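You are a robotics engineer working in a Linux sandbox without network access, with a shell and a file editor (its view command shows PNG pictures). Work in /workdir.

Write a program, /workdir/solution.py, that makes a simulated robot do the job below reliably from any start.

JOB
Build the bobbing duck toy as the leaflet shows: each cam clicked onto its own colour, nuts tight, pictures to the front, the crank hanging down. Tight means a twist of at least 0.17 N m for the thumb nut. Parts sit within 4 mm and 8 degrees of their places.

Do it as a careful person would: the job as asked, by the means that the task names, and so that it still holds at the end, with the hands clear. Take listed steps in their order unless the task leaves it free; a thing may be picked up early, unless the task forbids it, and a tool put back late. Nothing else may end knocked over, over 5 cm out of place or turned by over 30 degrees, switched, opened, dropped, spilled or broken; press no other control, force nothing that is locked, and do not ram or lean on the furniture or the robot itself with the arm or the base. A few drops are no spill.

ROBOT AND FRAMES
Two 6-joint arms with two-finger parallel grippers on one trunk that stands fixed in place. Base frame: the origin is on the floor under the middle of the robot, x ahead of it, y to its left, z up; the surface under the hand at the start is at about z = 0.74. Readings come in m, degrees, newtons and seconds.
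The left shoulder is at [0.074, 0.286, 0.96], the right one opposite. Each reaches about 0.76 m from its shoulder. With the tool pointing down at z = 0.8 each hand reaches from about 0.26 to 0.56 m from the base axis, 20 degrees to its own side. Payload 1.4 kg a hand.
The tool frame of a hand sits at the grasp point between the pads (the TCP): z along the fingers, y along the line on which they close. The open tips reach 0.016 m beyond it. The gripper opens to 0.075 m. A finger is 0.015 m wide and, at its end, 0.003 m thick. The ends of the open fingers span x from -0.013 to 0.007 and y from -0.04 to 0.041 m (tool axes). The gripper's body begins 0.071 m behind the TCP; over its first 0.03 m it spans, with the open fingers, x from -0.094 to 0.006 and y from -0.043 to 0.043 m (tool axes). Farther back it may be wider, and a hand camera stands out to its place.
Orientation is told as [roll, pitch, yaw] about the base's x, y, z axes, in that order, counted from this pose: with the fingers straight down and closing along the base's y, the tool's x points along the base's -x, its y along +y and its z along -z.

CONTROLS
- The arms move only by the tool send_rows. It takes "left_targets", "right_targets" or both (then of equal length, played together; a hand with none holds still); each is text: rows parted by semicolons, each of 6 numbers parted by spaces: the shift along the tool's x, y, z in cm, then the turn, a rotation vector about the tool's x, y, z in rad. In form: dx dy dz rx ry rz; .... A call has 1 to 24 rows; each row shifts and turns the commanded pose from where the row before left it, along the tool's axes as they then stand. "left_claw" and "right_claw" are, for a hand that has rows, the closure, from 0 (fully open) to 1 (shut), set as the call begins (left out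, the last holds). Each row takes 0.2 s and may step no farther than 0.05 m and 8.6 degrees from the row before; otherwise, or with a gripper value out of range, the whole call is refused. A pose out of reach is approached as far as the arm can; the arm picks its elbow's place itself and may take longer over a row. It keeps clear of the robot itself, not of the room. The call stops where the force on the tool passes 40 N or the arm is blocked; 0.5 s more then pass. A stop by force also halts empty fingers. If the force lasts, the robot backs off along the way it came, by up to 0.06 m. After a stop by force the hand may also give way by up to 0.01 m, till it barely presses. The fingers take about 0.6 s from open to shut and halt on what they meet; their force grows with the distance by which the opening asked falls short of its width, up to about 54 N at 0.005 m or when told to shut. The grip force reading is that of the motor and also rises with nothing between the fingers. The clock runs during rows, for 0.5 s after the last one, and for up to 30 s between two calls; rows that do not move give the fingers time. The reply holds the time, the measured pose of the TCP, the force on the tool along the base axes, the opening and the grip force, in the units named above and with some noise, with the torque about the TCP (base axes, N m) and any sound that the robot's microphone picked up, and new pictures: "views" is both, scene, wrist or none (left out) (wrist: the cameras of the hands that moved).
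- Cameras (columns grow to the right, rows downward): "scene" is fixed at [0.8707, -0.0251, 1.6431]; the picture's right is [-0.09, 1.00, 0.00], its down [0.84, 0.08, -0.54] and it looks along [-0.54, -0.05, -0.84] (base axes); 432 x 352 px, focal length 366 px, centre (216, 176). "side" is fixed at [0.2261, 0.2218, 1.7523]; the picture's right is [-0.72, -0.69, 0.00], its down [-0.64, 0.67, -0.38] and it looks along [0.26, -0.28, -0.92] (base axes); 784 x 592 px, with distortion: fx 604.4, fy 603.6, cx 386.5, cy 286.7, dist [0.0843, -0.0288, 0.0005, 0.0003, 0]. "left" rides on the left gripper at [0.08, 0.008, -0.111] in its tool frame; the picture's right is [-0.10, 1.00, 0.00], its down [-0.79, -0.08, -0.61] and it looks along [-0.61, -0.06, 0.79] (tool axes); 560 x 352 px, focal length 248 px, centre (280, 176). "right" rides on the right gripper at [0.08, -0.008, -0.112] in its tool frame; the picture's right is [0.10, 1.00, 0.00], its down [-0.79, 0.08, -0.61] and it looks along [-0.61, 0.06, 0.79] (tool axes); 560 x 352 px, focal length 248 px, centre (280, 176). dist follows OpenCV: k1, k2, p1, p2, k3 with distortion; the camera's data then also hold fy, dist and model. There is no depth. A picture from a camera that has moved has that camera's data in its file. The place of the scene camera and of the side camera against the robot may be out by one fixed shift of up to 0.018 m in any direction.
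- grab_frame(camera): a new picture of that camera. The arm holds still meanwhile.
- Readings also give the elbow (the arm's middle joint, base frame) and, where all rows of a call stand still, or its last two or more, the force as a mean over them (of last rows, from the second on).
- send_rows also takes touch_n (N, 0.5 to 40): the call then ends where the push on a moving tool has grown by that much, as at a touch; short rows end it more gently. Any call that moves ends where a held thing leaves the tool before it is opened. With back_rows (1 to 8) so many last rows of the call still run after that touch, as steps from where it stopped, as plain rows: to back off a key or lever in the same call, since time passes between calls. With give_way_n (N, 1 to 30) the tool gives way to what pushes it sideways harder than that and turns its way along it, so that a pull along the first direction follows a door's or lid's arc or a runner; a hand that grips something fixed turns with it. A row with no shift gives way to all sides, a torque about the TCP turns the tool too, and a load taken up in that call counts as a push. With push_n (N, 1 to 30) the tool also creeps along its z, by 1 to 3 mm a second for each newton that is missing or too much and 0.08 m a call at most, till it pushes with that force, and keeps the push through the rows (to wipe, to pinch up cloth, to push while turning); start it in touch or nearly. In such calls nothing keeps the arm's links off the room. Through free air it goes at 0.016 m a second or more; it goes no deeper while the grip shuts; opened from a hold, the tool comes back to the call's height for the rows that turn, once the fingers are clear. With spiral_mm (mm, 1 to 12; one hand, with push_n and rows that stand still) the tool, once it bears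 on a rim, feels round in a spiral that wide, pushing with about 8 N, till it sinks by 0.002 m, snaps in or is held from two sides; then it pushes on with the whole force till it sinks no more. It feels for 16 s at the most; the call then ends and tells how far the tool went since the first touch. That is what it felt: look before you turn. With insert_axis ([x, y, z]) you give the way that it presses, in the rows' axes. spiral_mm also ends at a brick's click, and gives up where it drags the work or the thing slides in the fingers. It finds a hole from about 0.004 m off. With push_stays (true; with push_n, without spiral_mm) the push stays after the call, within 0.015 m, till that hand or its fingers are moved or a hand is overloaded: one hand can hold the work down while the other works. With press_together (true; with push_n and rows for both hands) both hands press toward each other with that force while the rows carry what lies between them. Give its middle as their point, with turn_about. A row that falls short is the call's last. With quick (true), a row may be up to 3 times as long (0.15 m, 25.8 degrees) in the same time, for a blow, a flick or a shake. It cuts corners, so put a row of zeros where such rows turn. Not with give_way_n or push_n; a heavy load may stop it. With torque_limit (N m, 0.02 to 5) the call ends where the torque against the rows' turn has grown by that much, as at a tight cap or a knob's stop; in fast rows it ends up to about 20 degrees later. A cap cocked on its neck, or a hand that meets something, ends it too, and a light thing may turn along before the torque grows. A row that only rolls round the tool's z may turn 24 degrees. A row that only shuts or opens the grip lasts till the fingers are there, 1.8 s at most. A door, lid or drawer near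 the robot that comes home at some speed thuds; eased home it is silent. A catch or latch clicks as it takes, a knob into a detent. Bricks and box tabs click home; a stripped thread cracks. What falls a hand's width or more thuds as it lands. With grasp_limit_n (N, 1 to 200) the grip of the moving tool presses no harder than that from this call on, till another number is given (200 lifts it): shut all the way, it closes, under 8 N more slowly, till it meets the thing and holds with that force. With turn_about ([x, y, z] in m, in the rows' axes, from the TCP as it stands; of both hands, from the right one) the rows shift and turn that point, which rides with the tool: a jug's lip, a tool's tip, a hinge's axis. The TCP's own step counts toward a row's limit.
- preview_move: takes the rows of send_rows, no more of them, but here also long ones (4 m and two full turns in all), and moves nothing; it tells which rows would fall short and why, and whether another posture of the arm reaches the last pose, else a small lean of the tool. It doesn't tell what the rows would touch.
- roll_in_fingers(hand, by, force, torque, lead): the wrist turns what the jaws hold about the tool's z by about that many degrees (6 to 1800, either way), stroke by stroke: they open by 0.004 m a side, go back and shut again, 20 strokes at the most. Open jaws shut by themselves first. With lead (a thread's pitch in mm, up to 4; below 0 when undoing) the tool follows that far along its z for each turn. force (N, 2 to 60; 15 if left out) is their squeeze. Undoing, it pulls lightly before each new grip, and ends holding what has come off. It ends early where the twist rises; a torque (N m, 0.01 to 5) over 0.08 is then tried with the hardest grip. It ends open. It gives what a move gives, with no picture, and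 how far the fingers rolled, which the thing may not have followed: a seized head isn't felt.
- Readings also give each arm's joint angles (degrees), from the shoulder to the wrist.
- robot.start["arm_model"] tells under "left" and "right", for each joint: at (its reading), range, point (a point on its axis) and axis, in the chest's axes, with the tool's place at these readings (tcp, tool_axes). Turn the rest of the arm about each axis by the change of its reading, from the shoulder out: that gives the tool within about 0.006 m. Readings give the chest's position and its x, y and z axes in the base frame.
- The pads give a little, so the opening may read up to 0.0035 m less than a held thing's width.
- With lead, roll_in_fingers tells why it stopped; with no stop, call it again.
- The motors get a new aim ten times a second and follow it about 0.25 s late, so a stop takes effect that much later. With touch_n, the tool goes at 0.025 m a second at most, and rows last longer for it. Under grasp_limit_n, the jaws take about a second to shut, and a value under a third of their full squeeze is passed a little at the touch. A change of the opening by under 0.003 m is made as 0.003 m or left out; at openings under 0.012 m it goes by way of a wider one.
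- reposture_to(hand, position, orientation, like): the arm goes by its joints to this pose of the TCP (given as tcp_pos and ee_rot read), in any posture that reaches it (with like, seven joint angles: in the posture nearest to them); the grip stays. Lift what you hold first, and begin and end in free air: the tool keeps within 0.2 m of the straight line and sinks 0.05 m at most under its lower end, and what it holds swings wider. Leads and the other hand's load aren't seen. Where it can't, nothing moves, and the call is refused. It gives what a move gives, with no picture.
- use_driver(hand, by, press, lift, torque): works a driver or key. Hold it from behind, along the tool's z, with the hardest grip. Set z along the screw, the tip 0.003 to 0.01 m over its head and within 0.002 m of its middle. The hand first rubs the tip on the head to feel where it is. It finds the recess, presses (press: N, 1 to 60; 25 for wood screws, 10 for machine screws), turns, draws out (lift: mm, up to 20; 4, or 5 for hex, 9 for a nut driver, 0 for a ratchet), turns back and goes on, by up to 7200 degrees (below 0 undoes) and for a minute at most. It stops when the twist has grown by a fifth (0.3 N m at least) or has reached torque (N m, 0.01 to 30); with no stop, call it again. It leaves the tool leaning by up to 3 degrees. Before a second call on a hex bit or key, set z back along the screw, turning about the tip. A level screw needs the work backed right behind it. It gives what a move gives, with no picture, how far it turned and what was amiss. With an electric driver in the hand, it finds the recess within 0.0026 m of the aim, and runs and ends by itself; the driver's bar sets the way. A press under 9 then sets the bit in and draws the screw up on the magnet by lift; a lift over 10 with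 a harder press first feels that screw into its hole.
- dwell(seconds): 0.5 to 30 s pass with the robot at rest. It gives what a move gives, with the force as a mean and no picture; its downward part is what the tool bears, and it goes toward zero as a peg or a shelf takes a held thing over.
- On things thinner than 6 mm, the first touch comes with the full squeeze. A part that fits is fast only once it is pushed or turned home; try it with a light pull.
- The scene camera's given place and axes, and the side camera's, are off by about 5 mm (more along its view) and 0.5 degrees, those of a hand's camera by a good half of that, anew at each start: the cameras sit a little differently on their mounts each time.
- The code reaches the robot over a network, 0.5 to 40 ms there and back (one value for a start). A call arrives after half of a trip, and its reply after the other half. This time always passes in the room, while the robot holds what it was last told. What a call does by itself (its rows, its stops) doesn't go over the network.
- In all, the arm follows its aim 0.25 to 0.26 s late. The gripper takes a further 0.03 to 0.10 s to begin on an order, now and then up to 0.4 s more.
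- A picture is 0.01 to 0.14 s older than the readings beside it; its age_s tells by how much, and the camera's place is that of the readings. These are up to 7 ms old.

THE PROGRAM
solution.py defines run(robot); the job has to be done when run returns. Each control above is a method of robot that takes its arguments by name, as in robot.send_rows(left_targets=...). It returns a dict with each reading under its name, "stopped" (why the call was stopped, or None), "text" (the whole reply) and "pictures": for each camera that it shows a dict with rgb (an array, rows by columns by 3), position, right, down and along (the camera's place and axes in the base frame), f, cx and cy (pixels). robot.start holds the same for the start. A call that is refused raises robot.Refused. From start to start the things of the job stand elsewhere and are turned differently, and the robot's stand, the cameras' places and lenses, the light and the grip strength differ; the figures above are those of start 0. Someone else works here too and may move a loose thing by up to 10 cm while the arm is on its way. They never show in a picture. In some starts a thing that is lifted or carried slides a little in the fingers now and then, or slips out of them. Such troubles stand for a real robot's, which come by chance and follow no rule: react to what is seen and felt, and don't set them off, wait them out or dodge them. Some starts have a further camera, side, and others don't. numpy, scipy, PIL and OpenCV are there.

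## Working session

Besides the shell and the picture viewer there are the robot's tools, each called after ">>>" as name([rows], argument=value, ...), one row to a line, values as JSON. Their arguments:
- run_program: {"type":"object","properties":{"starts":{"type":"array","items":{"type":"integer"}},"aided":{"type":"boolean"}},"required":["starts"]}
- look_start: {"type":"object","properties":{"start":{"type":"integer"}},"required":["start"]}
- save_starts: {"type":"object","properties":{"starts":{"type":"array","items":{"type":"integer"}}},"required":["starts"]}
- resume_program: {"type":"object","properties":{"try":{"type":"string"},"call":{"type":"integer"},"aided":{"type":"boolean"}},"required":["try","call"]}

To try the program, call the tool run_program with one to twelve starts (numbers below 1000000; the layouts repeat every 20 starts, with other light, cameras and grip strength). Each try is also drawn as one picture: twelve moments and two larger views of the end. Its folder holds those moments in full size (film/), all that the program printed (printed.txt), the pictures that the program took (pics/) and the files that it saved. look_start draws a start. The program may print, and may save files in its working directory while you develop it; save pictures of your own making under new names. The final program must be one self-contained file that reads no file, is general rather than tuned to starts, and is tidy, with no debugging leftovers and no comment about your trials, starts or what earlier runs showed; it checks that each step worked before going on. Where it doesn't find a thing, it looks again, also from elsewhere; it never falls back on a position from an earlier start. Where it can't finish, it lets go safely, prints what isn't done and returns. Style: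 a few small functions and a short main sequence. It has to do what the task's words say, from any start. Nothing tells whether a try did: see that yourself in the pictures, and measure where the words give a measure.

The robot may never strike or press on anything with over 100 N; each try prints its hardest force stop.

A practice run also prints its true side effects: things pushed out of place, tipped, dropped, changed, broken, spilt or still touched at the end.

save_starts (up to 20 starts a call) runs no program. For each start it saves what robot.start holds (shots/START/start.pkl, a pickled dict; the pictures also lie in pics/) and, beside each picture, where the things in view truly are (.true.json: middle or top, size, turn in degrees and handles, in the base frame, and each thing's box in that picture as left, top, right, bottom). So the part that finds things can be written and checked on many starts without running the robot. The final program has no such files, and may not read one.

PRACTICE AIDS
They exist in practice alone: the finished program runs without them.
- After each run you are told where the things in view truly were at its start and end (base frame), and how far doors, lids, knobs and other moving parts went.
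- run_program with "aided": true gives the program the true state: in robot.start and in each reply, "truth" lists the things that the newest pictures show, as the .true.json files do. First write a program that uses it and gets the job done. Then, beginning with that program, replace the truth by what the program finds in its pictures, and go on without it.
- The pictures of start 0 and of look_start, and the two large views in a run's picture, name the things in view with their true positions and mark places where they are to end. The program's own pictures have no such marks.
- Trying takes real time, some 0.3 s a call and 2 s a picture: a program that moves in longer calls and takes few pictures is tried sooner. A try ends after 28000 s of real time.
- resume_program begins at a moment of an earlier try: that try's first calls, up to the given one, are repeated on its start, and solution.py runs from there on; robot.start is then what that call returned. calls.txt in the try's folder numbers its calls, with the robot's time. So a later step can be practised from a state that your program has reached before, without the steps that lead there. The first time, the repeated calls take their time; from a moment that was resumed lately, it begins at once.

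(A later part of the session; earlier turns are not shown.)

```bash
cd /workdir; cat src/31_edges.py src/32_fit.py; sed -n 1,70p src/35_search.py
```

```text
class Edges:
    """Points on the visible edges of a body, and how well the photo fits beside each."""

    STEP = 0.5

    def __init__(self, drawing, body, reach, spacing=4.0):
        self.photo, self.body = drawing.photo, body
        found = [outline_points(drawing, body, spacing)]
        found += [grid_points(drawing, 2 * spacing)] if body.name == "mat" and reach <= 6 else []
        self.points, self.across, self.contrast = (np.concatenate(column) for column in zip(*found))
        self.pixels = self.photo.project(self.points)
        self.offsets = np.arange(-reach, reach + self.STEP / 2, self.STEP)
        self.response = self.responses() if len(self.points) else np.zeros((0, len(self.offsets)))

    def responses(self):
        """The strength of the expected step, or of a grid line, at each offset across an edge."""
        offsets = np.arange(-3, len(self.offsets) + 3) * self.STEP + self.offsets[0]
        spots = self.pixels[:, None] + offsets[:, None] * self.across[:, None]
        along = (self.across @ [[0, 1], [-1, 0]])[:, None]
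        profile = np.mean([self.photo.colours(spots + k * along) for k in (-2, -1, 0, 1, 2)], axis=0)
        size = np.linalg.norm(self.contrast, axis=1)
        slope = (profile[:, 5:-1] + profile[:, 4:-2] - profile[:, 2:-4] - profile[:, 1:-5]) / 3
        signed = np.einsum("nlc,nc->nl", slope, self.contrast / np.maximum(size, 1e-9)[:, None])
        step = np.maximum(signed * (size[:, None] > 45), 0.5 * np.linalg.norm(slope, axis=2))
        grey = profile.mean(2)
        line = 1.5 * (2 * grey[:, 3:-3] - grey[:, :-6] - grey[:, 6:]) * (np.abs(grey[:, :-6] - grey[:, 6:]) < 10)
        return np.maximum(np.where(size[:, None] > 0, step, line), 0)

    def peaks(self, count=3):
        """The best few offsets for each point, and how much each is to be believed."""
        before, middle, after = self.response[:, :-2], self.response[:, 1:-1], self.response[:, 2:]
        height = np.where((middle > before) & (middle >= after), middle, 0)
        best = np.argsort(-height, axis=1)[:, :count]
        before, middle, after, height = (np.take_along_axis(a, best, 1) for a in (before, middle, after, height))
        fraction = 0.5 * (before - after) / np.minimum(before - 2 * middle + after, -1e-6)
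        belief = height ** 2 / (height ** 2 + 10 ** 2) * (height / np.maximum(height[:, :1], 1e-6)) ** 0.5
        return self.offsets[best + 1] + self.STEP * fraction.clip(-1, 1), belief

    def found(self):
        """Which of the points lie on an edge in the photo."""
        offsets, belief = self.peaks()
        return ((np.abs(offsets) < 1.2) & (belief > 0.2)).any(1)

    def slopes(self, pivot):
        """How far each point moves across its edge for a nudge of the pivot."""
        local = apply(inverse(self.photo.pose), self.points)
        pull = np.c_[self.across, -(self.across * local[:, :2]).sum(1) / local[:, 2]]
        pull = (pull * self.photo.focal / local[:, 2:]) @ self.photo.pose[:3, :3].T @ pivot[:3, :3]
        return np.c_[pull, np.cross(apply(inverse(pivot), self.points), pull)]


def spaced_points(photo, starts, ends, spacing):
    """Points along segments, evenly spaced in the photo, with the direction across them."""
    to_camera = inverse(photo.pose)
    a, b = apply(to_camera, starts), apply(to_camera, ends)
    low, high = np.zeros(len(a)), np.ones(len(a))
    side, rise = (np.array([WIDTH, HEIGHT]) / 2 - 4) / photo.focal
    for plane, least in (((1, 0, side), 0), ((-1, 0, side), 0), ((0, 1, rise), 0), ((0, -1, rise), 0), (Z, 2 * NEAR)):
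        first, second = a @ plane - least, b @ plane - least
        crossing = first / np.where(first == second, 1e-9, first - second)
        low = np.where(first < 0, np.maximum(low, np.where(second < 0, 1, crossing)), low)
        high = np.where(second < 0, np.minimum(high, crossing), high)
    seen = low < high
    a, b = (a + (b - a) * low[:, None])[seen], (a + (b - a) * high[:, None])[seen]
    span = photo.pixels(b) - photo.pixels(a)
    length = np.linalg.norm(span, axis=1)
    counts = np.where(length > 1.5, np.maximum(np.floor(length / spacing - 0.3), 1), 0).astype(int)
    index = np.repeat(np.arange(len(a)), counts)
    part = ((np.arange(len(index)) - np.repeat(np.cumsum(counts) - counts, counts) + 1) / (counts[index] + 1))[:, None]
    near, far = (1 - part) / a[index, 2:], part / b[index, 2:]
    return (a[index] * near + b[index] * far) / (near + far), (span[index] / length[index, None]) @ [[0, 1], [-1, 0]]


def outline_points(drawing, body, spacing):
    """The visible creases and silhouettes of a body, with the step in colour across them."""
    photo, name, shape, place = drawing.photo, body.name, body.shape, body.pose
    corners, normals = apply(place, shape.corners), shape.normals @ place[:3, :3].T
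    start, end, one, other = shape.edges.T
    sight = corners[start] - photo.pose[:3, 3]
    front, back = (sight * normals[one]).sum(1) < 0, (sight * normals[other]).sum(1) < 0
    crease = (normals[one] * normals[other]).sum(1) < 0.8
    drawn = (front != back) | (front & crease)
    local, across = spaced_points(photo, corners[start[drawn]], corners[end[drawn]], spacing)
    pixels = photo.pixels(local)
    sides = [drawing.face_at(pixels + sign * 1.6 * across) for sign in (-1, 1)]
    gaps = np.array([((drawing.planes[side] * local).sum(1) - 1) * local[:, 2] for side in sides])
    own = np.array([drawing.names[side] == name for side in sides])
    contrast = drawing.colours[sides[1]] - drawing.colours[sides[0]]
    keep = (gaps < np.where(own, 3.0, 0.6)).all(0) & (own & (np.abs(gaps) < 3)).any(0)
    keep &= np.linalg.norm(contrast, axis=1) > 8
    keep &= sum(drawing.paints[drawing.face_at(pixels + sign * 4 * across)] == "finger" for sign in (-1, 1)) <= name.startswith("finger")
    return apply(photo.pose, local[keep]), across[keep], contrast[keep]


def grid_points(drawing, spacing):
    """The points of the mat's grid lines that lie open and near enough to be seen."""
    photo = drawing.photo
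    local, across = spaced_points(photo, *GRID_LINES, spacing)
    pixels = photo.pixels(local)
    points = apply(photo.pose, local)
    keep = np.linalg.norm(photo.on_level(pixels + across, 0) - points, axis=1) < 2.2
    for k in (-5, 0, 5):
        keep &= drawing.paints[drawing.face_at(pixels + k * across)] == "mat"
    return points[keep], across[keep], np.zeros((keep.sum(), 3))


def covariance(shifts, degrees):
    return np.diag(np.square(np.r_[np.broadcast_to(shifts, 3), np.radians(np.broadcast_to(degrees, 3))]))


def lever(pivot):
    """Turns a nudge of a pivot into one about the origin of the frame that the pivot stands in."""
    matrix = np.kron(np.eye(2), pivot[:3, :3])
    matrix[:3, 3:] = np.cross(pivot[:3, 3], pivot[:3, :3].T).T
    return matrix


def about(pivot, spread):
    return lever(pivot) @ spread @ lever(pivot).T


def level(body, spread):
    """A spread that is given in the kit's axes, in those of a body."""
    return about(pose(rotation=body.pose[:3, :3].T), spread)


class Guess:
    """The uncertain pose of a body, with the things that move along with it."""

    def __init__(self, body, spread, riders=()):
        self.body, self.spread, self.movers = body, spread, [body, *riders]
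        self.total, self.doubt = np.zeros(6), spread

    def state(self):
        return [mover.pose for mover in self.movers], self.total, self.doubt

    def restore(self, state):
        poses, self.total, self.doubt = state
        for mover, place in zip(self.movers, poses):
            mover.pose = place

    def nudge(self, step):
        change = nudged(self.body.pose, step) @ inverse(self.body.pose)
        for mover in self.movers:
            mover.pose = change @ mover.pose
        self.total = self.total + step

    def surprise(self):
        """How far the body has been moved, in standard deviations."""
        return np.sqrt(self.total @ inverse(self.spread) @ self.total)

    def sense(self, body, photo):
        """One if a nudge moves the body before the camera, minus one if it moves the camera."""
        return (body in self.movers) - (photo in self.movers)

    def slopes(self, edges):
        return self.sense(edges.body, edges.photo) * edges.slopes(self.body.pose)


def rough_step(sets, guess, share, random, tries=1200):
    """The nudge that brings most edges onto a likely place, searched over a share of the spread."""
    root = np.linalg.cholesky(guess.spread) * share
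    slopes = np.concatenate([guess.slopes(edges) for edges in sets]) @ root
    response = np.concatenate([edges.response for edges in sets])
    thinned = np.s_[::max(1, len(slopes) // 300)]
    slopes, merit = slopes[thinned], (response / (response + 20)).astype(np.float32)[thinned]
    rows, middle = np.arange(len(slopes)), merit.shape[1] // 2
    trials = np.r_[np.zeros((1, 6)), random.normal(size=(2 * tries, 6))]
    scale = inverse(np.linalg.cholesky(slopes.T @ slopes / len(slopes) + np.eye(6) * 4.0))
    for blur in (4.0, 3.0, 2.0, 1.2, 0.8):
        width = 2 * round(blur) + 1
        soft = cv2.blur(cv2.dilate(merit, np.ones((1, width))), (width, 1))
        soft = np.pad(soft - soft.mean(1, keepdims=True), ((0, 0), (1, 1)))
        columns = np.round(trials @ slopes.T / Edges.STEP).astype(int) + middle + 1
        score = soft[rows, columns.clip(0, soft.shape[1] - 1)].mean(1) - 0.003 * (trials ** 2).sum(1)
        best = trials[np.argsort(-score)[:tries // 15]]
        trials = np.r_[best, np.repeat(best, 14, axis=0) + 0.5 * blur * random.normal(size=(14 * len(best), 6)) @ scale]
    return root @ best[0]


def fine_step(sets, guesses, widths):
    """Nudges all the guesses together onto the edges, and notes how sure each of them is then."""
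    slopes = np.concatenate([np.hstack([guess.slopes(edges) for guess in guesses]) for edges in sets])
    offsets, belief = (np.concatenate(column) for column in zip(*(edges.peaks() for edges in sets)))
    prior = block_diag(*(inverse(guess.spread) for guess in guesses))
    expected = -np.concatenate([guess.total for guess in guesses])
    step = np.zeros(len(prior))
    for width in np.repeat(widths, 3):
        share = belief * np.exp(-0.5 * ((offsets - (slopes @ step)[:, None]) / width) ** 2)
        share *= belief / (share.sum(1, keepdims=True) + 0.15) / (2 * width) ** 2
        doubt = inverse((slopes.T * share.sum(1)) @ slopes + prior)
        step = doubt @ (slopes.T @ (share * offsets).sum(1) + prior @ expected)
    for guess, first in zip(guesses, range(0, len(step), 6)):
        guess.nudge(step[first:first + 6])
        guess.doubt = doubt[first:first + 6, first:first + 6]


class View:
    """A photo, and a model of the room that is brought into line with it by the edges of its bodies."""

    def __init__(self, photo, bodies):
        self.photo, self.found = photo, {}
        self.random = np.random.default_rng(0)
        self.redraw(bodies)

    def redraw(self, bodies=None):
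        self.bodies = bodies or self.bodies
        self.drawing = Drawing(self.photo, self.bodies)

    def edges(self, bodies, reach):
        return [Edges(self.drawing, body, reach, 2.5 if isinstance(body, Part) else 4.0) for body in bodies]

    def shows(self, bodies, least):
        """Whether at least so many points of the bodies' edges should be in sight."""
        return sum(len(edges.points) for edges in self.edges(bodies, 1)) >= least

    def apart(self, body, place):
        """By how many pixels a body's points would move if it had another pose."""
        points = cloud_of(body.shape)
        return np.linalg.norm(self.photo.project(apply(body.pose, points)) - self.photo.project(apply(place, points)), axis=1).mean()

    def share(self, *bodies):
        """The share of the bodies' edges that the photo bore out at their last fit; a bad one among them tells."""
        hits, counts = np.array([(self.found[body].sum(), len(self.found[body])) for body in bodies]).T
        weights = 150 / np.maximum(counts, 150)
        return min(hits @ weights / (counts @ weights + 5), ((hits + 20) / (counts + 20)).min() + 0.15)

    def roughly(self, guess, watched):
        bodies = [body for body in watched if guess.sense(body, self.photo)]
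        slopes = np.concatenate([guess.slopes(edges) for edges in self.edges(bodies, 1)])
        if len(slopes) < 12:
            return
        scatter = np.sqrt(np.percentile(((slopes @ guess.spread) * slopes).sum(1), 80))
        for share in (1.0, 0.4, 0.15):
            if scatter * share > 1.2:
                sets = self.edges(bodies, int(np.clip(3 * scatter * share, 7, 40)))
                if sum(len(edges.points) for edges in sets) >= 12:
                    guess.nudge(rough_step(sets, guess, share, self.random))
                    self.redraw()

    def attempt(self, guesses, watched):
        self.redraw()
        for guess in guesses:
            self.roughly(guess, watched)
        for reach, widths in ((5, (1.8, 1.1)), (3, (1.0, 0.6))):
            fine_step(self.edges(watched, reach), guesses, widths)
            self.redraw()
        self.found = self.found | {edges.body: edges.found() for edges in self.edges(watched, 3)}
        return self.share(*watched)

    def fit(self, guesses, watched, least, tries=1):
        """Keeps the best of some attempts if it bears out enough of the edges; else nothing is changed."""
        before, best = [guess.state() for guess in guesses], None
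        for _ in range(tries):
            share = self.attempt(guesses, watched)
            if best is None or share > best[0]:
                best = share, self.found, [guess.state() for guess in guesses]
            if best[0] > least + 0.12:
                break
            for guess, state in zip(guesses, best[2]):
                guess.restore(state)
                guess.nudge(self.random.multivariate_normal(np.zeros(6), 0.5 * guess.spread))
        share, self.found, after = best
        for guess, state in zip(guesses, after if share > least else before):
            guess.restore(state)
        self.redraw()
        return share > least
# -------------------------------------------------------------------- search

TABLE_X, TABLE_Y = (-215, 215), (-500, 500)


def tint(rgb):
    """Redness, brightness and blueness."""
    red, green, blue = np.moveaxis(np.asarray(rgb, np.float32), -1, 0)
    level = (red + green + blue) / 3 + 30
    return np.stack([(red - green) / level, 0.2 * np.log(level), 0.75 * (blue - (red + green) / 2) / level], axis=-1)


@functools.lru_cache(maxsize=None)
def shades(*paints):
    """The tints that paints show from shadow to glare."""
    return cKDTree([tint(np.minimum(np.multiply(PAINTS[paint], light) + glare, 255)) for paint in paints
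                    for light in np.geomspace(0.35 if paint in ("mat", "table") else 0.12, 2, 30)
                    for glare in ((0, 30, 60, 100, 150) if paint == "brass" else (0, 20))])


def colouring(shape):
    return shades(*sorted(set(shape.paints) - {"hole"}))


def photo_tints(drawing):
    """The tint of each pixel, less the colour cast that the mat shows."""
    tints = tint(cv2.GaussianBlur(drawing.photo.rgb, None, 0.8))
    mat = (drawing.paints == "mat")[drawing.face]
    return tints - (np.median(tints[mat], axis=0) - tint(PAINTS["mat"])) * (1, 0, 1) if mat.sum() > 3000 else tints


def likeness(drawing, body):
    """The share of a body's pixels that have one of its paints."""
    inside = cv2.erode(drawing.mask(body.name).astype(np.uint8), np.ones((3, 3))) > 0
    return (colouring(body.shape).query(photo_tints(drawing)[inside])[0] < 0.14).sum() / (inside.sum() + 1)


def face_likeness(drawing, body):
    """The share of a body's pixels that have the very paint that is drawn there."""
    inside, tints, paints = drawing.mask(body.name), photo_tints(drawing), drawing.paints[drawing.face]
    return sum((shades(paint).query(tints[inside & (paints == paint)])[0] < 0.11).sum() for paint in set(paints[inside])) / (inside.sum() + 1)


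def unexplained(drawing, shape, wanted):
    """The wanted pixels that the drawing does not explain, and those of them that have one of a shape's paints."""
    tints, odd = photo_tints(drawing), np.zeros((HEIGHT, WIDTH))
    for paint in set(drawing.paints):
        mask = (drawing.paints == paint)[drawing.face] & wanted
        odd[mask] = shades(paint).query(tints[mask])[0]
    mask = cv2.morphologyEx((odd > 0.11).astype(np.uint8), cv2.MORPH_OPEN, np.ones((4, 4))) > 0
    own = np.zeros_like(mask)
    own[mask] = colouring(shape).query(tints[mask])[0] < 0.11
    return mask, own


@functools.lru_cache(maxsize=None)
def resting_poses(part):
    """The ways in which a part can lie on a level top, with its middle over the origin."""
    poses, corners = [], part.shape.corners - part.middle
    tilts = np.array([turn(Z, heading) @ turn(Y, 12) @ Z for heading in range(0, 360, 30)])
    for *down, depth in sorted(ConvexHull(corners).equations, key=lambda plane: -plane[3]):
        up = np.negative(down)
        rotation = Rotation.align_vectors([Z], [up])[0].as_matrix()
        steady = ((tilts @ rotation @ corners.T).min(1) < depth).all()
        if steady and all(rest[2, :3] @ symmetry[:3, :3] @ up < 0.9 for rest in poses for symmetry in part.symmetries):
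            poses.append(pose(-depth * Z, rotation) @ pose(-part.middle))
    return poses


def settled(part, place):
```

```bash
cd /workdir; cat dev/t49.py; cat dev/hooks.py | sed -n 1,80p; for f in runs/043_start48 runs/044_start62 runs/045_start105 runs/050_start117 runs/051_start120 runs/043_start47 runs/043_start55 runs/045_start102 runs/045_start109 runs/050_start114; do echo == $f; grep -B14 "TROUBLE.*slid" $f/log.txt | grep "LOOK\|TROUBLE\| ok " | cut -c1-110 | tail -12; done
```

```text
"""t49.py RUN:START N: local optima of the held part's fit"""
from lk import *
d=rd(sys.argv[1],int(sys.argv[2])); ph,B=world(d); part=B[d['held']]
tool=ph.pose@inverse(d['mount']); kept=tool@inverse(d['grasp']); pads=d['grasp']@pose(PAD)
view=View(ph,list(B.values())); rng=np.random.default_rng(1); out=[]
for k in range(40):
    g=Guess(part,about(pads,SLIPPED)); part.pose=kept
    g.nudge(rng.multivariate_normal(np.zeros(6),g.spread)); t=time.time()
    s=view.attempt([g],[part])
    e=difference(kept@pads,part.pose@pads)
    out.append((s,e*(1,1,1,57.3,57.3,57.3),likeness(view.drawing,part),face_likeness(view.drawing,part),part.pose,len(view.found[part])))
out.sort(key=lambda o:-o[0]); seen=[]; ims=[]
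for s,e,l,f,p,n in out:
    if any(np.abs(e-x).max()<0.8 for x in seen): continue
    seen.append(e); print('%.2f/%d'%(s,n),e,'like %.2f %.2f'%(l,f),sum(np.abs(e-o[1]).max()<0.8 for o in out))
    if len(ims)<3: part.pose=p; ims.append(show(ph,B,box_of(ph,part,16),2.6,[part.name]))
    if len(seen)>7: break
cv2.imwrite('/workdir/tmp/a.png',grid(ims,3))
# ---- development harness (not part of the final program)
import sys, os, time, pickle, traceback
np.set_printoptions(precision=2, suppress=True, linewidth=200)
_LOG = None; _N = [0]; _T0 = time.time(); _BENCH = [None]; _CALLS = [0]; _NOW = [0.0]
def log(*a):
    print('[%d %.0f]' % (_CALLS[0], _NOW[0]), *a, file=_LOG, flush=True)
def p6(m): return '(%.1f %.1f %.1f | %.1f %.1f %.1f)' % (*m[:3, 3], *np.degrees(rotvec(m)))
def d6(a, b):
    r = b[:3, :3] @ a[:3, :3].T
    return '(%.1f %.1f %.1f | %.1f %.1f %.1f)' % (*(b[:3, 3] - a[:3, 3]), *np.degrees(rotvec(r)))
def _save(view):
    d = view.record; d.update(after={b.name: b.pose for b in view.bodies if b.pose is not None and not b.name.startswith(('finger', 'palm'))}, camera_after=view.photo.pose)
    os.makedirs('look', exist_ok=True); pickle.dump(d, open('look/%03d.pkl' % d['n'], 'wb'))
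_orient = Bench.orient
def _logged_orient(self, hand, photo, lost=False):
    before = hand.tool(); base = self.base.pose; t = time.process_time(); _N[0] += 1; n = _N[0]
    record = dict(n=n, f=photo.focal, call=_CALLS[0], kit=self.calibration.kit, rgb=photo.rgb.astype(np.uint8), camera=photo.pose, side=hand.side, width=hand.width, mount=hand.mount, joints=hand.joints,
                  poses={b.name: b.pose for b in self.bodies()}, held=hand.held and hand.held.name, grasp=hand.first_grasp, spread=self.calibration.tool_spread(hand.side, hand.joints), mounted=[p.name for p in self.mounted()], subjects=[])
    try: view = _orient(self, hand, photo, lost)
    except Trouble:
        os.makedirs('look', exist_ok=True); pickle.dump(dict(record, after=record['poses'], camera_after=photo.pose), open('look/%03d.pkl' % n, 'wb')); log('LOOK', n, 'BAD'); raise
    view.record = record; _save(view); moved = np.abs(difference(base, self.base.pose) * (1, 1, 1, 57, 57, 57)).max() > 0.5
    log('LOOK', n, hand.side[0], d6(before, hand.tool()), ' '.join('%.2f/%d' % (view.found[b].sum() / max(1, len(view.found[b])), len(view.found[b])) for b in (self.mat, self.racks, self.base) if b in view.found), 'base' + d6(base, self.base.pose) if moved else '', '%.1fs' % (time.process_time() - t) if time.process_time() - t > 1 else '')
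    return view
Bench.orient = _logged_orient
_vfit = View.fit
def _logged_vfit(self, guesses, watched, least, tries=1):
    b = watched[0]; before = b.pose; ok = _vfit(self, guesses, watched, least, tries)
    if hasattr(self, 'record'):
        if not _QUIET[0]: log('   fit', b.name, 'ok' if ok else 'NO', '%.2f/%d' % (self.share(b), len(self.found[b])), d6(before, b.pose), 's%.0f' % guesses[0].surprise())
        self.record['subjects'].append((b.name,)); _save(self)
    return ok
View.fit = _logged_vfit
_QUIET = [False]; _search = Bench.search
def _logged_search(self, view, part):
    _QUIET[0] = True; t = time.process_time(); ok = _search(self, view, part); _QUIET[0] = False; _save(view)
    log('   search', part.name, p6(part.pose) if ok else 'none', '%.1fs' % (time.process_time() - t)); return ok
Bench.search = _logged_search
_REC = []
_send = Hand.send
def _logged_send(self, aims, **options):
    before = self.joints; ok = _send(self, aims, **options); r = self.reply; s = self.side
    _REC.append(dict(call=_CALLS[0], side=s, aims=np.array(aims), before=before, joints=self.joints, force=r[s + '_ft_force'], mean=r.get(s + '_mean force'), torque=r[s + '_wrist_torque'], width=self.width, grip=r[s + '_finger_force'], ok=ok, held=self.held and self.held.name, tool=self.tool(), options=options))
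    return ok
Hand.send = _logged_send
def snap(name, hand, bench=None):
    hand.send([hand.aim], views='wrist'); p = hand.reply['pictures'][hand.side]
    pickle.dump(dict(picture=p, camera=hand.tool() @ hand.mount, tool=hand.tool(), width=hand.width, grasp=hand.grasp), open(name + '.pkl', 'wb')); cv2.imwrite(name + '.png', p['rgb'][..., ::-1])
class _Robot:
    def __init__(self, robot): self._r = robot; self.start = robot.start
    def __getattr__(self, name):
        f = getattr(self._r, name)
        if not callable(f) or isinstance(f, type): return f
        def call(*a, **k):
            r = f(*a, **k); _CALLS[0] += 1; _NOW[0] = r.get('time', _NOW[0])
            if 'out of reach' in r.get('text', ''): log('SHORT', [l for l in r['text'].split('\n') if 'out of reach' in l])
            if r.get('stopped'): log('STOPPED', name, r['stopped'])
            extra = [l for l in r.get('text', '').split('\n') if any(w in l.lower() for w in ('sound', 'heard', 'click', 'thud', 'crack'))]
            if extra: log('SOUND', extra)
            return r
        return call
def checkpoint(bench, tag):
    robots = [h.robot for h in bench.hands]; replies = [h.reply for h in bench.hands]
    for h in bench.hands: h.robot = None; h.reply = {k: v for k, v in h.reply.items() if k != 'pictures'}
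    state = dict(cal=bench.calibration.__dict__, hands=[{k: (v.name if isinstance(v, Body) else v) for k, v in h.__dict__.items() if k not in ('calibration', 'partner')} for h in bench.hands],
                 bodies={b.name: {k: v for k, v in b.__dict__.items() if k not in ('shape', 'parent', 'goal', 'grips', 'depth', 'symmetries', 'rack', 'makeshift')} for b in [bench.base] + bench.parts}, calls=_CALLS[0], n=_N[0])
    os.makedirs('ck', exist_ok=True); pickle.dump(state, open('ck/%d.pkl' % _CALLS[0], 'wb'))
    for h, r, y in zip(bench.hands, robots, replies): h.robot = r; h.reply = y
    log('CHECKPOINT', tag, 'call', _CALLS[0])
def restore(robot, path):
    state = pickle.load(open(path, 'rb')); init = Hand.__init__
    Hand.__init__ = lambda self, robot, side, calibration: setattr(self, 'calibration', calibration)
    bench = Bench(robot); Hand.__init__ = init
    bench.calibration.__dict__.update(state['cal']); named = {b.name: b for b in [bench.base] + bench.parts}
    for name, d in state['bodies'].items():
        d = dict(d); d.pop('goal', None); named[name].__dict__.update(d)
    for h, d in zip(bench.hands, state['hands']):
        h.heard = ''; h.in_step = True; h.__dict__.update(d); h.robot = robot; h.held = named.get(h.held)
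    _CALLS[0] = state['calls']; _N[0] = state['n']
    return bench
== runs/043_start48
[774 1349] LOOK 125 r (1.1 1.4 0.3 | 0.1 -0.5 -0.0) 0.94/959 0.99/160  
[774 1349]    fit blue cam's duck ok 0.86/81 (0.5 -1.1 0.0 | 0.1 0.0 -0.2) s1
[777 1353] LOOK 126 r (-0.1 -0.4 0.1 | 0.0 -0.0 -0.1) 0.93/881 0.92/132  
[777 1353]    fit blue cam's duck ok 0.78/90 (-0.3 0.6 0.6 | 10.2 0.5 -0.3) s3
[783 1365] LOOK 127 r (-0.5 -0.3 -0.8 | -0.2 0.2 0.2) 0.93/590 0.96/85 1.00/107  
[783 1365]    fit blue cam's duck ok 0.86/67 (0.1 0.4 -1.4 | -8.3 -0.1 0.2) s1
[783 1365] TROUBLE the blue cam's duck has slid in the fingers
== runs/044_start62
[413 837] TROUBLE the red cam's duck lies otherwise than it seemed to
[419 857] LOOK 86 l (1.3 0.7 -1.1 | 0.3 -0.1 -0.1) 0.95/444 0.78/109  
[419 857]    fit red cam's duck ok 0.95/93 (0.4 0.2 0.0 | -0.3 -0.1 0.4) s1
[422 860] LOOK 87 l (0.4 -0.5 0.4 | 0.0 0.1 0.0) 0.96/447 0.78/88  
[422 860]    fit red cam's duck ok 0.95/94 (0.0 -0.5 -0.0 | -0.2 -0.1 0.8) s1
[428 870] LOOK 88 l (0.2 0.1 0.6 | -0.0 -0.1 0.0) 0.87/277 0.99/69 0.95/22 base(-0.5 1.0 0.0 | -0.0 0.0 0.0) 
[428 870]    fit red cam's duck ok 0.73/74 (0.1 -1.1 -1.2 | -5.2 -0.0 -0.1) s1
[428 870] TROUBLE the red cam's duck has slid in the fingers
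== runs/045_start105
[787 1514]    fit blue cam's duck ok 0.92/59 (-0.2 7.5 2.6 | -18.6 -0.6 0.2) s3
[787 1514]    fit blue cam's duck ok 0.90/45 (-0.2 6.6 5.5 | -3.7 -0.3 0.1) s2
[787 1514]    fit blue cam's duck ok 0.69/86 (-0.1 4.6 6.4 | -1.2 -0.3 0.1) s2
[787 1514]    fit blue cam's duck ok 0.90/46 (-0.1 7.3 11.2 | 26.2 0.1 -0.2) s3
[787 1514]    fit blue cam's duck ok 0.69/57 (-0.2 8.4 13.5 | 38.8 0.7 -0.3) s5
[787 1514]    fit blue cam's duck ok 0.69/66 (-0.2 5.0 -3.5 | -1.8 -0.1 0.2) s1
[787 1514]    fit blue cam's duck ok 0.75/82 (-0.1 4.7 0.9 | -4.4 -0.5 0.1) s1
[787 1514]    fit blue cam's duck ok 0.74/81 (-0.2 7.5 0.9 | 9.7 -0.2 -0.0) s2
[787 1514]    fit blue cam's duck ok 0.68/66 (-0.2 8.8 -2.4 | 19.6 0.1 -0.0) s2
[787 1514]    fit blue cam's duck ok 0.73/65 (-0.3 -2.8 -8.6 | -14.4 -0.6 0.5) s3
[787 1514]    fit blue cam's duck ok 0.73/65 (-0.4 2.2 -12.3 | 15.5 0.0 0.3) s3
[787 1514] TROUBLE the blue cam's duck has slid in the fingers
== runs/050_start117
[725 1312]    fit blue cam's duck ok 0.64/72 (0.0 -0.3 -0.0 | 0.1 -0.0 0.1) s1
[730 1318] LOOK 127 r (-0.1 -0.4 -0.3 | 0.0 0.0 -0.0) 0.87/755 1.00/64 1.00/75  
[730 1318]    fit blue cam's duck ok 0.66/71 (-0.0 -0.5 -0.1 | 0.0 -0.0 0.0) s1
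[735 1324] LOOK 128 r (-0.2 0.1 0.2 | 0.1 -0.0 0.0) 0.87/757 0.94/62 1.00/73  
[735 1324]    fit blue cam's duck ok 0.81/72 (0.1 -3.9 2.4 | -7.9 -0.4 -0.0) s2
[735 1324] TROUBLE the blue cam's duck has slid in the fingers
== runs/051_start120
[728 1310] LOOK 123 r (0.1 -1.0 -0.6 | -0.3 0.0 -0.0) 0.90/491 0.98/86 0.98/103  
[728 1310]    fit blue cam's duck ok 0.69/65 (0.2 0.2 0.3 | 0.3 0.0 0.1) s1
[728 1310]    fit blue cam's rod ok 0.84/27 (0.2 0.1 -0.0 | 0.2 -0.3 0.1) s0
[730 1313] LOOK 124 r (0.1 -0.0 0.3 | 0.0 -0.0 -0.1) 0.90/512 0.96/76 1.00/91  
[730 1313]    fit blue cam's duck ok 0.73/40 (0.0 -5.7 -2.2 | -11.8 0.0 0.0) s2
[730 1313] TROUBLE the blue cam's duck has slid in the fingers
[735 1330] LOOK 125 l (-2.0 -0.6 -0.4 | -0.0 0.6 -0.3) 1.00/198 0.93/167 0.76/33 base(-1.5 0.7 -0.1 | -0.0 -0.
[735 1330]    fit blue cam's rod ok 0.88/38 (0.3 -0.3 -0.0 | -0.6 -0.8 -0.0) s1
[740 1344] LOOK 126 r (-0.4 0.3 0.3 | -0.1 -0.0 0.1) 0.93/410 0.96/90 1.00/78 base(1.3 -0.7 0.0 | 0.0 0.0 -0.1
[740 1344]    fit blue cam's duck ok 0.70/42 (0.1 0.7 1.2 | -1.5 0.0 0.1) s3
[740 1344]    fit blue cam's duck ok 0.71/50 (0.0 5.8 3.5 | 12.5 -0.0 0.2) s2
[740 1344] TROUBLE the blue cam's duck has slid in the fingers
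== runs/043_start47
[16 48]    fit right cheek ok 0.81/205 (0.2 -0.0 -0.0 | -0.0 0.1 0.4) s0
[23 62] LOOK 6 r (1.1 -0.4 0.7 | -0.2 -0.3 -0.1) 0.76/155 0.90/77 0.87/150  
[23 62]    fit right cheek ok 0.91/223 (-1.6 2.4 -11.8 | 2.5 2.0 -0.4) s5
[23 62] TROUBLE the right cheek has slid in the fingers
[380 694] LOOK 65 r (0.5 -1.2 -0.1 | -0.1 -0.1 -0.2) 0.96/714 0.86/111 1.00/71 base(-0.7 -0.1 -0.0 | 0.0 -0.0 
[380 694]    fit right nut ok 0.93/62 (0.0 -0.2 -0.0 | -0.0 0.0 0.0) s0
[383 698] LOOK 66 r (0.4 0.1 0.2 | 0.0 -0.1 0.2) 0.94/679 0.81/83  
[383 698]    fit right nut ok 0.88/71 (0.0 0.0 -0.0 | 0.0 0.0 -0.4) s0
[390 712] LOOK 67 r (-3.2 0.8 0.2 | 0.2 0.3 0.1) 0.85/896 0.93/206 0.73/161 base(1.7 0.0 0.0 | 0.0 0.0 -0.0) 
[393 717] LOOK 68 r (-0.2 0.1 0.0 | 0.0 -0.1 0.0) 0.86/913 0.96/200 0.77/165  
[393 717]    fit right nut ok 0.73/44 (-0.5 0.7 -4.9 | -1.7 -1.7 -0.0) s2
[393 717] TROUBLE the right nut has slid in the fingers
== runs/043_start55
[918 1564]    fit left bulrush ok 0.78/110 (0.2 -0.5 0.1 | 0.2 0.3 0.2) s1
[922 1573] LOOK 143 l (-1.4 -1.6 0.2 | -0.1 0.1 -0.1) 0.80/625 0.98/521  
[922 1573]    fit card frog ok 0.81/43 (0.0 0.7 -0.0 | -0.0 0.0 -0.4) s1
[925 1576] LOOK 144 l (0.4 -0.4 0.4 | 0.1 -0.1 -0.0) 0.83/614 0.99/524  
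[925 1576]    fit card frog ok 0.76/62 (0.1 -0.1 0.0 | 0.0 0.0 0.7) s0
[930 1587] LOOK 145 l (-0.2 0.7 -1.0 | 0.2 0.1 0.1) 0.91/386 0.00/0 0.99/118 base(0.2 -0.6 0.0 | 0.0 0.0 -0.1)
[930 1587]    fit card frog ok 0.82/39 (0.9 -3.6 -2.0 | -6.0 -0.3 -1.8) s2
[930 1587] TROUBLE the card frog has slid in the fingers
== runs/045_start102
[206 360]    fit crank shaft ok 0.89/60 (-0.0 -0.0 -0.0 | 0.0 -0.4 -0.0) s0
[209 368] LOOK 39 r (-1.1 0.6 -0.1 | 0.0 0.1 0.1) 0.83/207 0.77/52 0.97/283  
[209 368]    fit pond deck ok 0.94/385 (-0.3 0.0 0.1 | 0.1 0.0 -0.0) s1
[212 371] LOOK 40 r (0.3 0.1 0.2 | 0.1 -0.1 0.0) 0.86/181 0.29/14 0.94/300  
[212 371]    fit pond deck ok 0.91/396 (-0.1 0.1 0.2 | -0.1 0.2 0.1) s2
[217 380] LOOK 41 r (0.7 -1.3 -0.6 | -0.1 0.1 -0.2) 0.93/493 0.89/44  
[217 380]    fit pond deck ok 0.89/392 (0.4 -0.3 -3.2 | 0.3 -0.2 0.1) s7
[217 380]    fit pond deck ok 0.90/386 (0.3 -0.1 -3.5 | 0.3 -0.1 0.1) s2
[217 380] TROUBLE the pond deck has slid in the fingers
== runs/045_start109
[116 195] LOOK 21 r (0.0 -0.3 -0.4 | -0.0 0.1 -0.1) 0.99/389 0.95/81 0.98/235  
[116 195]    fit crank shaft ok 0.94/210 (0.1 -0.5 -2.0 | -9.7 0.1 0.3) s2
[116 195] TROUBLE the crank shaft has slid in the fingers
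== runs/050_start114
[74 126]    fit left cheek ok 0.75/151 (0.0 -0.0 0.0 | 0.0 -0.1 0.1) s0
[79 137] LOOK 15 l (-1.6 -0.6 -0.4 | -0.1 0.3 -0.2) 0.95/539 0.97/72 0.97/230  
[79 137]    fit left cheek ok 0.79/141 (0.4 0.4 0.2 | 0.7 -0.1 0.1) s2
[81 140] LOOK 16 l (0.8 0.4 0.3 | 0.0 -0.1 0.1) 0.97/543 0.99/70 0.94/247  
[81 140]    fit left cheek ok 0.65/157 (0.2 1.3 2.6 | 4.1 0.0 -0.3) s2
[81 140] TROUBLE the left cheek has slid in the fingers
[538 604] LOOK 54 l (-0.2 0.2 -0.0 | 0.0 0.0 -0.0) 0.95/546 0.97/66 0.85/246 base(-2.0 -0.6 0.0 | 0.0 0.0 0.7)
[538 604] TROUBLE the left cheek does not go in
[540 609] LOOK 55 l (0.8 0.6 0.3 | -0.0 -0.0 0.2) 0.92/516 0.92/60 0.60/240 base(0.4 -0.2 1.6 | 1.4 1.5 0.6) 1
[545 615] LOOK 56 l (-0.5 -0.7 0.4 | -0.2 0.1 -0.1) 0.89/505 0.96/51 0.60/259 base(1.7 2.9 -0.0 | -0.0 0.0 -0.
[545 615]    fit left cheek ok 0.66/153 (-0.1 3.1 -1.6 | 4.3 0.2 -0.4) s1
[545 615] TROUBLE the left cheek has slid in the fingers
```

```bash
cd /workdir; cat src/75_fastening.py src/45_hand.py
```

```text
# ----------------------------------------------------------------- fastening

SNUG, TIGHT = 0.2, 0.34
FREE_RUN = 360 * (THREAD - 1)
HANDLE = (0, -135, -22)
DUCK_MIDDLE, DUCK_AIM = (0, 0, 16), (1.0, 0)


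def snap_on(bench, hand, place):
    """Turns the crank down by the held cam, and presses the cam until it clicks."""
    cam = hand.held
    bench.turn_shaft(place.body, 0)
    hand.line(place.pose(min(place.height(cam), 0)) @ hand.grasp, 3)
    for force in (14, 19, 24, 29, 34):
        if "snap" not in hand.heard:
            press(hand, place, force)
    if "snap" not in hand.heard:
        hand.line(place.pose(place.depth + 6) @ hand.grasp, 3)
        if place.height(cam) > 3:
            raise Trouble(f"the {cam.name} did not click")
    hand.grasp, cam.tight = inverse(place.pose()) @ hand.tool(), True


def straighten(bench, hand, place, aside=DUCK_AIM):
    """Stands a rod upright and square in its hole by the duck that sits on it."""
    bench.centre(place.body)
    hand.line(place.pose(place.height(hand.held) - 1, place.body.pose[:2, :2].T @ aside) @ hand.grasp, 2)


def duck_offset(bench, duck):
    """How far a duck has leant away from its place, within the play of its rod."""
    bench.centre(duck.parent)
    for view in close_views(bench, duck):
        if view.shows([duck], 50) and bench.find_in_play(view, duck):
            return apply(inverse(bench.base.pose @ duck.goal) @ duck.pose, DUCK_MIDDLE)[:2]
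    raise Trouble(f"the {duck.name} is not seen in its place")


def true_up(bench, duck):
    """Straightens a duck again for as long as it leans too far."""
    for attempt in range(3):
        offset = duck_offset(bench, duck)
        duck.tight = np.linalg.norm(offset) < 2.8 + 0.4 * attempt
        if duck.tight:
            return
        plan = Planner(bench, duck).plan()
        if plan.last and attempt < 2:
            grip(bench, duck, plan)
            straighten(bench, plan.hand, plan.place, np.clip(-0.4 * offset, -2, 2))
            let_go(bench, plan.hand)
    raise Trouble(f"the {duck.name} leans")


def on_thread(bench, nut):
    return bench.base.pose @ nut.goal @ pose(max(THREAD - nut.turned / 360, 0) * Z)


def on_nut(bench, nut, heading):
    """The hand's pose on a nut: it leans so that the wrist stays over the stud."""
    return on_thread(bench, nut) @ pose(11 * Z, turn(Z, heading) @ turn(Y, -15) @ POINTING_DOWN) @ pose(-PAD)


def sweep(bench, hand, nut):
    """A long clockwise run of headings through which a hand can turn a nut, from one pair of flats to another."""
    for leeway in (5, 3, 1):
        runs = itertools.groupby(range(270, -270, -5), lambda heading: hand.leeway(on_nut(bench, nut, heading)) > leeway)
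        longest = max((list(headings) for reached, headings in runs if reached), key=len, default=[0])
        if len(longest) > 24:
            break
    return longest[:(len(longest) - 1) // 6 * 6 + 1]


def stroke(bench, hand, nut, headings):
    """Turns the gripped nut, in ever shorter steps as it comes down; true once it is tight."""
    stiff = 0
    while headings:
        count = 1 if stiff else 3 if nut.turned > FREE_RUN else 14
        steps, headings = headings[:count], headings[count:]
        nut.turned += 5 * len(steps)
        hand.follow([hand.joints_at(on_nut(bench, nut, heading)) for heading in steps], 7 if count > 3 else 14)
        stiff = (stiff + 1) * (hand.twist > SNUG)
        if hand.twist > TIGHT + 0.06 * (stiff < 2) or stiff > 6:
            return True
    return False


def tighten(bench, nut):
    """Runs a nut down its stud, stroke by stroke, until it is tight. Bearing down keeps the base from turning."""
    hand = max(bench.hands, key=lambda hand: len(sweep(bench, hand, nut)) * (2 + SIDE[hand.side] * np.sign(nut.goal[1, 3])))
    first, *headings = sweep(bench, hand, nut)
    if not headings:
        raise Trouble(f"the {nut.name} is out of reach")
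    hand.set_opening(opening_for(NUT_WIDTH))
    approach(bench, hand, lambda: on_nut(bench, nut, first), lambda view: None, 5)
    for _ in range(round(1.5 * 360 * THREAD / 5 / len(headings))):
        close_in(hand, on_nut(bench, nut, first))
        hand.set_opening(0)
        gripped = abs(hand.width - NUT_WIDTH) < 4
        nut.tight = gripped and stroke(bench, hand, nut, headings)
        nut.pose = on_thread(bench, nut)
        hand.relax()
        hand.set_opening(opening_for(NUT_WIDTH))
        if nut.tight or not gripped:
            break
        hand.follow([hand.joints_at(on_nut(bench, nut, heading)) for heading in [first, *headings][-4::-3]], quick=True)
        bench.look(hand)
    hand.line(bench.way_out(hand, hand.tool(), bench.relief()), 6)
    if not nut.tight:
        raise Trouble(f"the {nut.name} is not tight")


def crank_angle(bench, shaft):
    """How far the crank is from hanging straight down, as seen from beside the toy."""
    for view in views(bench, [apply(shaft.pose, HANDLE)], (70, 40, 100, 0), (25, 10, 40), (10, 0, 90)):
        if view.shows([shaft], 30):
            bench.find_shaft(view, shaft)
            return bench.shaft_angle(shaft)
    raise Trouble("the crank is not in sight")


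def set_crank(bench, shaft, angle):
    """Shuts the fingers slowly on the crank's handle, where it is to be."""
    def hanging():
        return pose(shaft.pose[:3, 3], bench.base.pose[:3, :3] @ turn(Y, angle))

    planner = Planner(bench, shaft, [(HANDLE, X, 30)])
    for planner.slack in SLACKS:
        ratings = planner.rate_taking(hanging())
        if ratings.max() > 0:
            break
    else:
        raise Trouble("the crank is out of reach")
    side, i = np.unravel_index(ratings.argmax(), ratings.shape)
    hand, grasp = bench.hands[side], planner.grasps[i]
    hand.set_opening(planner.openings[i])
    approach(bench, hand, lambda: hanging() @ grasp, lambda view: None, 5)
    hand.line(hanging() @ grasp, 3)
    hand.settle(hanging() @ grasp, within=0.6)
    for opening in (30, 21, 13):
        hand.set_opening(opening)
    bench.turn_shaft(shaft, 0)
    let_go(bench, hand)


def hang_crank(bench, shaft, within):
    """Sets the crank until it hangs down within some degrees, allowing each time for what it fell short by."""
    angle, aim = crank_angle(bench, shaft), 0
    for _ in range(4):
        if abs(angle) > within:
            set_crank(bench, shaft, aim)
            angle = crank_angle(bench, shaft)
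            aim = np.clip(aim - 0.7 * angle, -8, 8)
    if abs(angle) > 7:
        raise Trouble("the crank does not hang straight down")
# --------------------------------------------------------------------- hands

FRICTION_BAND = np.radians([0.3, 0.62, 0.36, 0.24, 0.26, 0.24])
BACKLASH = np.radians([0.1, 0, 0, 0, 0.03, 0])
FLEX = np.array([0.05, 0.05, 0.05, 0.09, 0.09, 0.09])
STIFFNESS = 1000 * np.array([80, 80, 80, 10, 10, 10])
MOST_SAG = np.radians([0.15, 0.4, 0.35, 0.3, 0.25, 0.6])
STILL = np.radians(0.02)
JOINT_ERRORS = np.radians([0.4, 0.4, 0.5, 2.5, 1.5, 2.5])
SHOULDER_PLAY = np.radians([0, 1.2, 0, 0, 0, 0])


class Trouble(Exception):
    """A step did not work out."""


class Calibration:
    """A Kalman filter for the errors of both arms' joint readings, for how each arm stands, and for where the kit lies.

    An arm stands so that its errors cancel where the tool is held straight ahead of the shoulder.
    """

    def __init__(self):
        self.kit = pose((400, 0, MAT_HEIGHT))
        self.spots = {side: pose((430, 300 * SIDE[side], 1000)) for side in SIDE}
        self.columns = {"left": np.arange(12), "right": np.arange(12, 24)}
        self.offsets, self.footings, spreads = {}, {}, []
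        for side, spot in self.spots.items():
            jacobian = forward(side, joints_for(side, spot @ pose(rotation=POINTING_DOWN)))[1]
            tie = -np.r_[jacobian[:3], np.outer(Y, SHOULDER_PLAY > 0)]
            self.offsets[side], self.footings[side] = SHOULDER_PLAY, nudged(spot, tie @ SHOULDER_PLAY)
            root = np.r_[np.eye(6), tie] * JOINT_ERRORS
            spreads.append(root @ root.T + block_diag(np.zeros((6, 6)), covariance(1, 0.2)))
        self.spread = block_diag(*spreads, np.diag(np.square([40, 40, 2, np.radians(3)])))

    def frame(self, side):
        """The base frame as an arm has it, in the kit frame."""
        return inverse(self.kit) @ self.footings[side] @ inverse(self.spots[side])

    def tool(self, side, joints):
        return self.frame(side) @ forward(side, joints + self.offsets[side])[0]

    def joints(self, side, tool):
        return joints_for(side, inverse(self.frame(side)) @ tool) - self.offsets[side]

    def slopes(self, side, joints):
        """How the tool's pose, in its own axes, changes with each of the unknowns."""
        place, jacobian = forward(side, joints + self.offsets[side])
        slopes = np.zeros((6, len(self.spread)))
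        slopes[:, self.columns[side]] = np.c_[np.kron(np.eye(2), place[:3, :3].T) @ jacobian, lever(inverse(place) @ self.spots[side])]
        slopes[:, -4:] = -lever(inverse(self.frame(side) @ place))[:, [0, 1, 2, 5]]
        return slopes

    def tool_spread(self, side, joints):
        slopes = self.slopes(side, joints)
        return slopes @ self.spread @ slopes.T

    def moved(self, side, change):
        columns = self.columns[side][:6]
        self.spread[columns, columns] += np.radians(0.13) ** 2 * min(np.linalg.norm(change), 1) + np.radians(0.015) ** 2

    def update(self, side, joints, tool, doubt):
        spread = self.tool_spread(side, joints)
        gain = self.spread @ self.slopes(side, joints).T @ inverse(spread)
        step = gain @ difference(self.tool(side, joints), tool)
        self.spread = self.spread - gain @ (spread - doubt) @ gain.T
        self.kit = nudged(self.kit, np.r_[step[-4:-1], 0, 0, step[-1]])
        for name, columns in self.columns.items():
            self.offsets[name] = self.offsets[name] + step[columns[:6]]
            self.footings[name] = nudged(self.footings[name], step[columns[6:]])
        self.offsets[side] = self.offsets[side] + self.joints(side, tool) - joints


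def between(start, end, count):
    """Poses at even steps along the straight way from one pose to another."""
    step = difference(start, end)
    return [nudged(start, step * part) for part in np.arange(1, count + 1) / count]


class Hand:
    """One arm: it moves its tool through the kit frame, allowing for the friction of its joints."""

    def __init__(self, robot, side, calibration):
        self.robot, self.side, self.calibration, self.partner = robot, side, calibration, None
        self.sag = np.zeros(6)
        self.held, self.grasp, self.first_grasp, self.held_width = None, None, None, 0.0
        self.heard, self.twist, self.vain_puts = "", 0.0, 0
        self.joints = read_joints(side, robot.start)
        self.read(robot.start)
        picture = robot.start["pictures"][side]
        axes = Rotation.from_matrix(np.c_[picture["right"], picture["down"], picture["along"]]).as_matrix()
        self.mount = inverse(forward(side, self.joints)[0]) @ pose(np.multiply(picture["position"], 1000), axes)
        self.mount_spread = covariance(2.5, 0.2)
        self.take_up_command()

    def read(self, reply, aim=None):
        motors = read_joints(self.side, reply)
        if aim is not None:
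            strain = aim - self.sag - motors
            motors = motors - FLEX * (strain - strain.clip(-FRICTION_BAND, FRICTION_BAND))
        joints = np.clip(self.joints, motors - BACKLASH, motors + BACKLASH)
        self.calibration.moved(self.side, joints - self.joints)
        self.joints, self.width = joints, 1000 * reply[f"{self.side}_gripper_width"]
        self.reply = reply
        self.heard += "".join(line for line in reply["text"].splitlines() if line.startswith("heard"))
        if self.held:
            self.held.pose = self.tool() @ inverse(self.grasp)

    def tool(self):
        return self.calibration.tool(self.side, self.joints)

    def joints_at(self, tool):
        return self.calibration.joints(self.side, tool)

    def leeway(self, tool):
        """The degrees left to the nearest limit, of the joints as they read or as they truly stand."""
        joints = self.joints_at(tool)
        return np.minimum(joint_leeway(joints), joint_leeway(joints + self.calibration.offsets[self.side]) + 2)

    def allowed(self, tool, points, slack=0):
        """Whether the robot, going by its own readings, sees points of the hand clear of its stand."""
        x, _, z = apply(forward(self.side, self.joints_at(tool) + self.sag)[0], points).T
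        return not ((x < SHELF_FRONT + 11 - 3 * slack) & (z < SHELF_TOP + 3)).any()

    def take_up_command(self):
        """Sets the commanded pose to the one that holds the arm where it is; the robot may refuse that near its own body."""
        self.aim = self.joints + self.sag
        self.command = forward(self.side, self.aim)[0]
        angles = Rotation.from_matrix(self.command[:3, :3] @ POINTING_DOWN).as_euler("xyz", degrees=True)
        try:
            self.read(self.robot.reposture_to(hand=self.side, position=list(self.command[:3, 3] / 1000), orientation=list(angles)))
            self.in_step = True
        except self.robot.Refused:
            self.in_step = False

    def send(self, aims, **options):
        """Plays joint aims as rows; false if the robot stopped on the way, which resets the commands of both arms."""
        length = 3 if options.get("quick") else 1
        aims = [part for a, b in zip([self.aim, *aims], aims)
                for part in np.linspace(a, b, int(row_share(self.side, a, b) / length) + 2)[1:]]
        for first in range(0, len(aims), 24):
            rows, command = rows_text(self.command, [forward(self.side, aim)[0] for aim in aims[first:first + 24]])
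            reply = self.robot.send_rows(**{f"{self.side}_targets": rows}, **options)
            self.twist = reply[f"{self.side}_wrist_torque"][2]
            if reply["stopped"] or "out of reach" in reply["text"]:
                for hand in (self, self.partner):
                    hand.read(reply)
                    hand.take_up_command()
                self.check_hold()
                return False
            self.aim, self.command = aims[:first + 24][-1], command
            self.read(reply, self.aim)
            self.check_hold()
        return True

    def check_hold(self):
        if self.held and self.width < 0.25 * self.held_width:
            part, self.held = self.held, None
            part.lose()
            raise Trouble(f"the {part.name} slipped out of the fingers")

    def lead(self, change, share=1.0):
        """How far ahead of the joints the aim has to be to keep them moving that way."""
        return self.sag + share * FRICTION_BAND * np.sign(change) * (np.abs(change) > STILL)

    def follow(self, path, weight=0.0, **options):
        """Moves through joint angles, bearing down with some newtons."""
        changes = np.diff([self.joints, *path], axis=0)
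        aims = [(self.joints, self.lead(changes[0], 0.6))] if len(path) > 1 else []
        aims += [(joints, self.lead(change)) for joints, change in zip(path, changes)]
        return self.send([joints + lead + self.strain(joints, -weight * Z, PAD) for joints, lead in aims], **options)

    def line(self, target, step=15.0, **options):
        shift, angle = np.linalg.norm(difference(self.tool(), target).reshape(2, 3), axis=1)
        count = int(max(shift / step, np.degrees(angle) / min(step, 6))) + 1
        return self.follow([self.joints_at(tool) for tool in between(self.tool(), target, count)], **options)

    def miss(self, target, tip):
        """How far the tool is from a target: at a point that it carries, and in degrees."""
        tool = self.tool()
        return apply(target, tip) - apply(tool, tip), np.degrees(rotvec(target[:3, :3] @ tool[:3, :3].T))

    def strain(self, joints, force, tip):
        """How far the aim has to lie beyond the joints for a point to push with a force."""
        place, jacobian = forward(self.side, joints + self.calibration.offsets[self.side])
        slopes = jacobian[:3] + np.cross(jacobian[3:].T, place[:3, :3] @ tip).T
        return slopes.T @ self.calibration.kit[:3, :3] @ force * (1 + FLEX) / STIFFNESS

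    def push(self, target, force, tip, **options):
        """Aims at a target, and so far beyond it that a point would push there with a force."""
        aim = self.joints_at(target) + self.sag + self.strain(self.joints, force, tip)
        return self.send(list(np.linspace(self.aim, aim, 4)[1:]), **options)

    def relax(self):
        self.send([self.joints + self.sag])

    def settle(self, target, tip=PAD, within=0.9, tries=6):
        """Closes in on a target in free air, and learns meanwhile how far the arm sags."""
        for _ in range(tries):
            shift, angles = self.miss(target, tip)
            if np.linalg.norm(shift * (1, 1, 0.5)) < within and np.linalg.norm(angles) < 0.6 * within:
                return True
            before, wanted = self.joints, self.joints_at(target)
            change = (wanted - before) * (np.abs(wanted - before) > 0.3 * FRICTION_BAND)
            self.follow([before + change])
            short = (before + change - self.joints).clip(-FRICTION_BAND, FRICTION_BAND) * (change != 0)
            self.sag = (self.sag + 0.35 * short).clip(-MOST_SAG, MOST_SAG)
        return False

    def cloud(self):
        """Points all over the gripper and what it holds."""
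        points = gripper_cloud(round(self.width))
        return np.r_[points, apply(inverse(self.grasp), cloud_of(self.held.shape))] if self.held else points

    def set_opening(self, opening, **options):
        self.send([self.joints + self.sag] * 3, **{f"{self.side}_claw": float(np.clip(1 - opening / FULL_OPENING, 0, 1))}, **options)

    def hold(self, part, planned):
        """Notes how a part sits between the shut fingers: as it was seen, but squared up and centred by the pads."""
        step = difference(planned @ pose(PAD), inverse(part.pose) @ self.tool() @ pose(PAD)) * (1, 0, 1, 0, 1, 0)
        self.held, self.grasp = part, nudged(planned @ pose(PAD), step) @ pose(-PAD)
        self.first_grasp, self.held_width, self.heard = self.grasp, self.width, ""
        part.vain_tries, self.vain_puts = [], 0

    def bodies(self):
        tool = self.tool()
        fingers = [Body(f"finger {self.side} {sign}", shape, tool @ pose(sign * self.width / 2 * Y)) for sign, shape in FINGERS.items()]
        return [Body(f"palm {self.side}", PALM, tool), *fingers]
```

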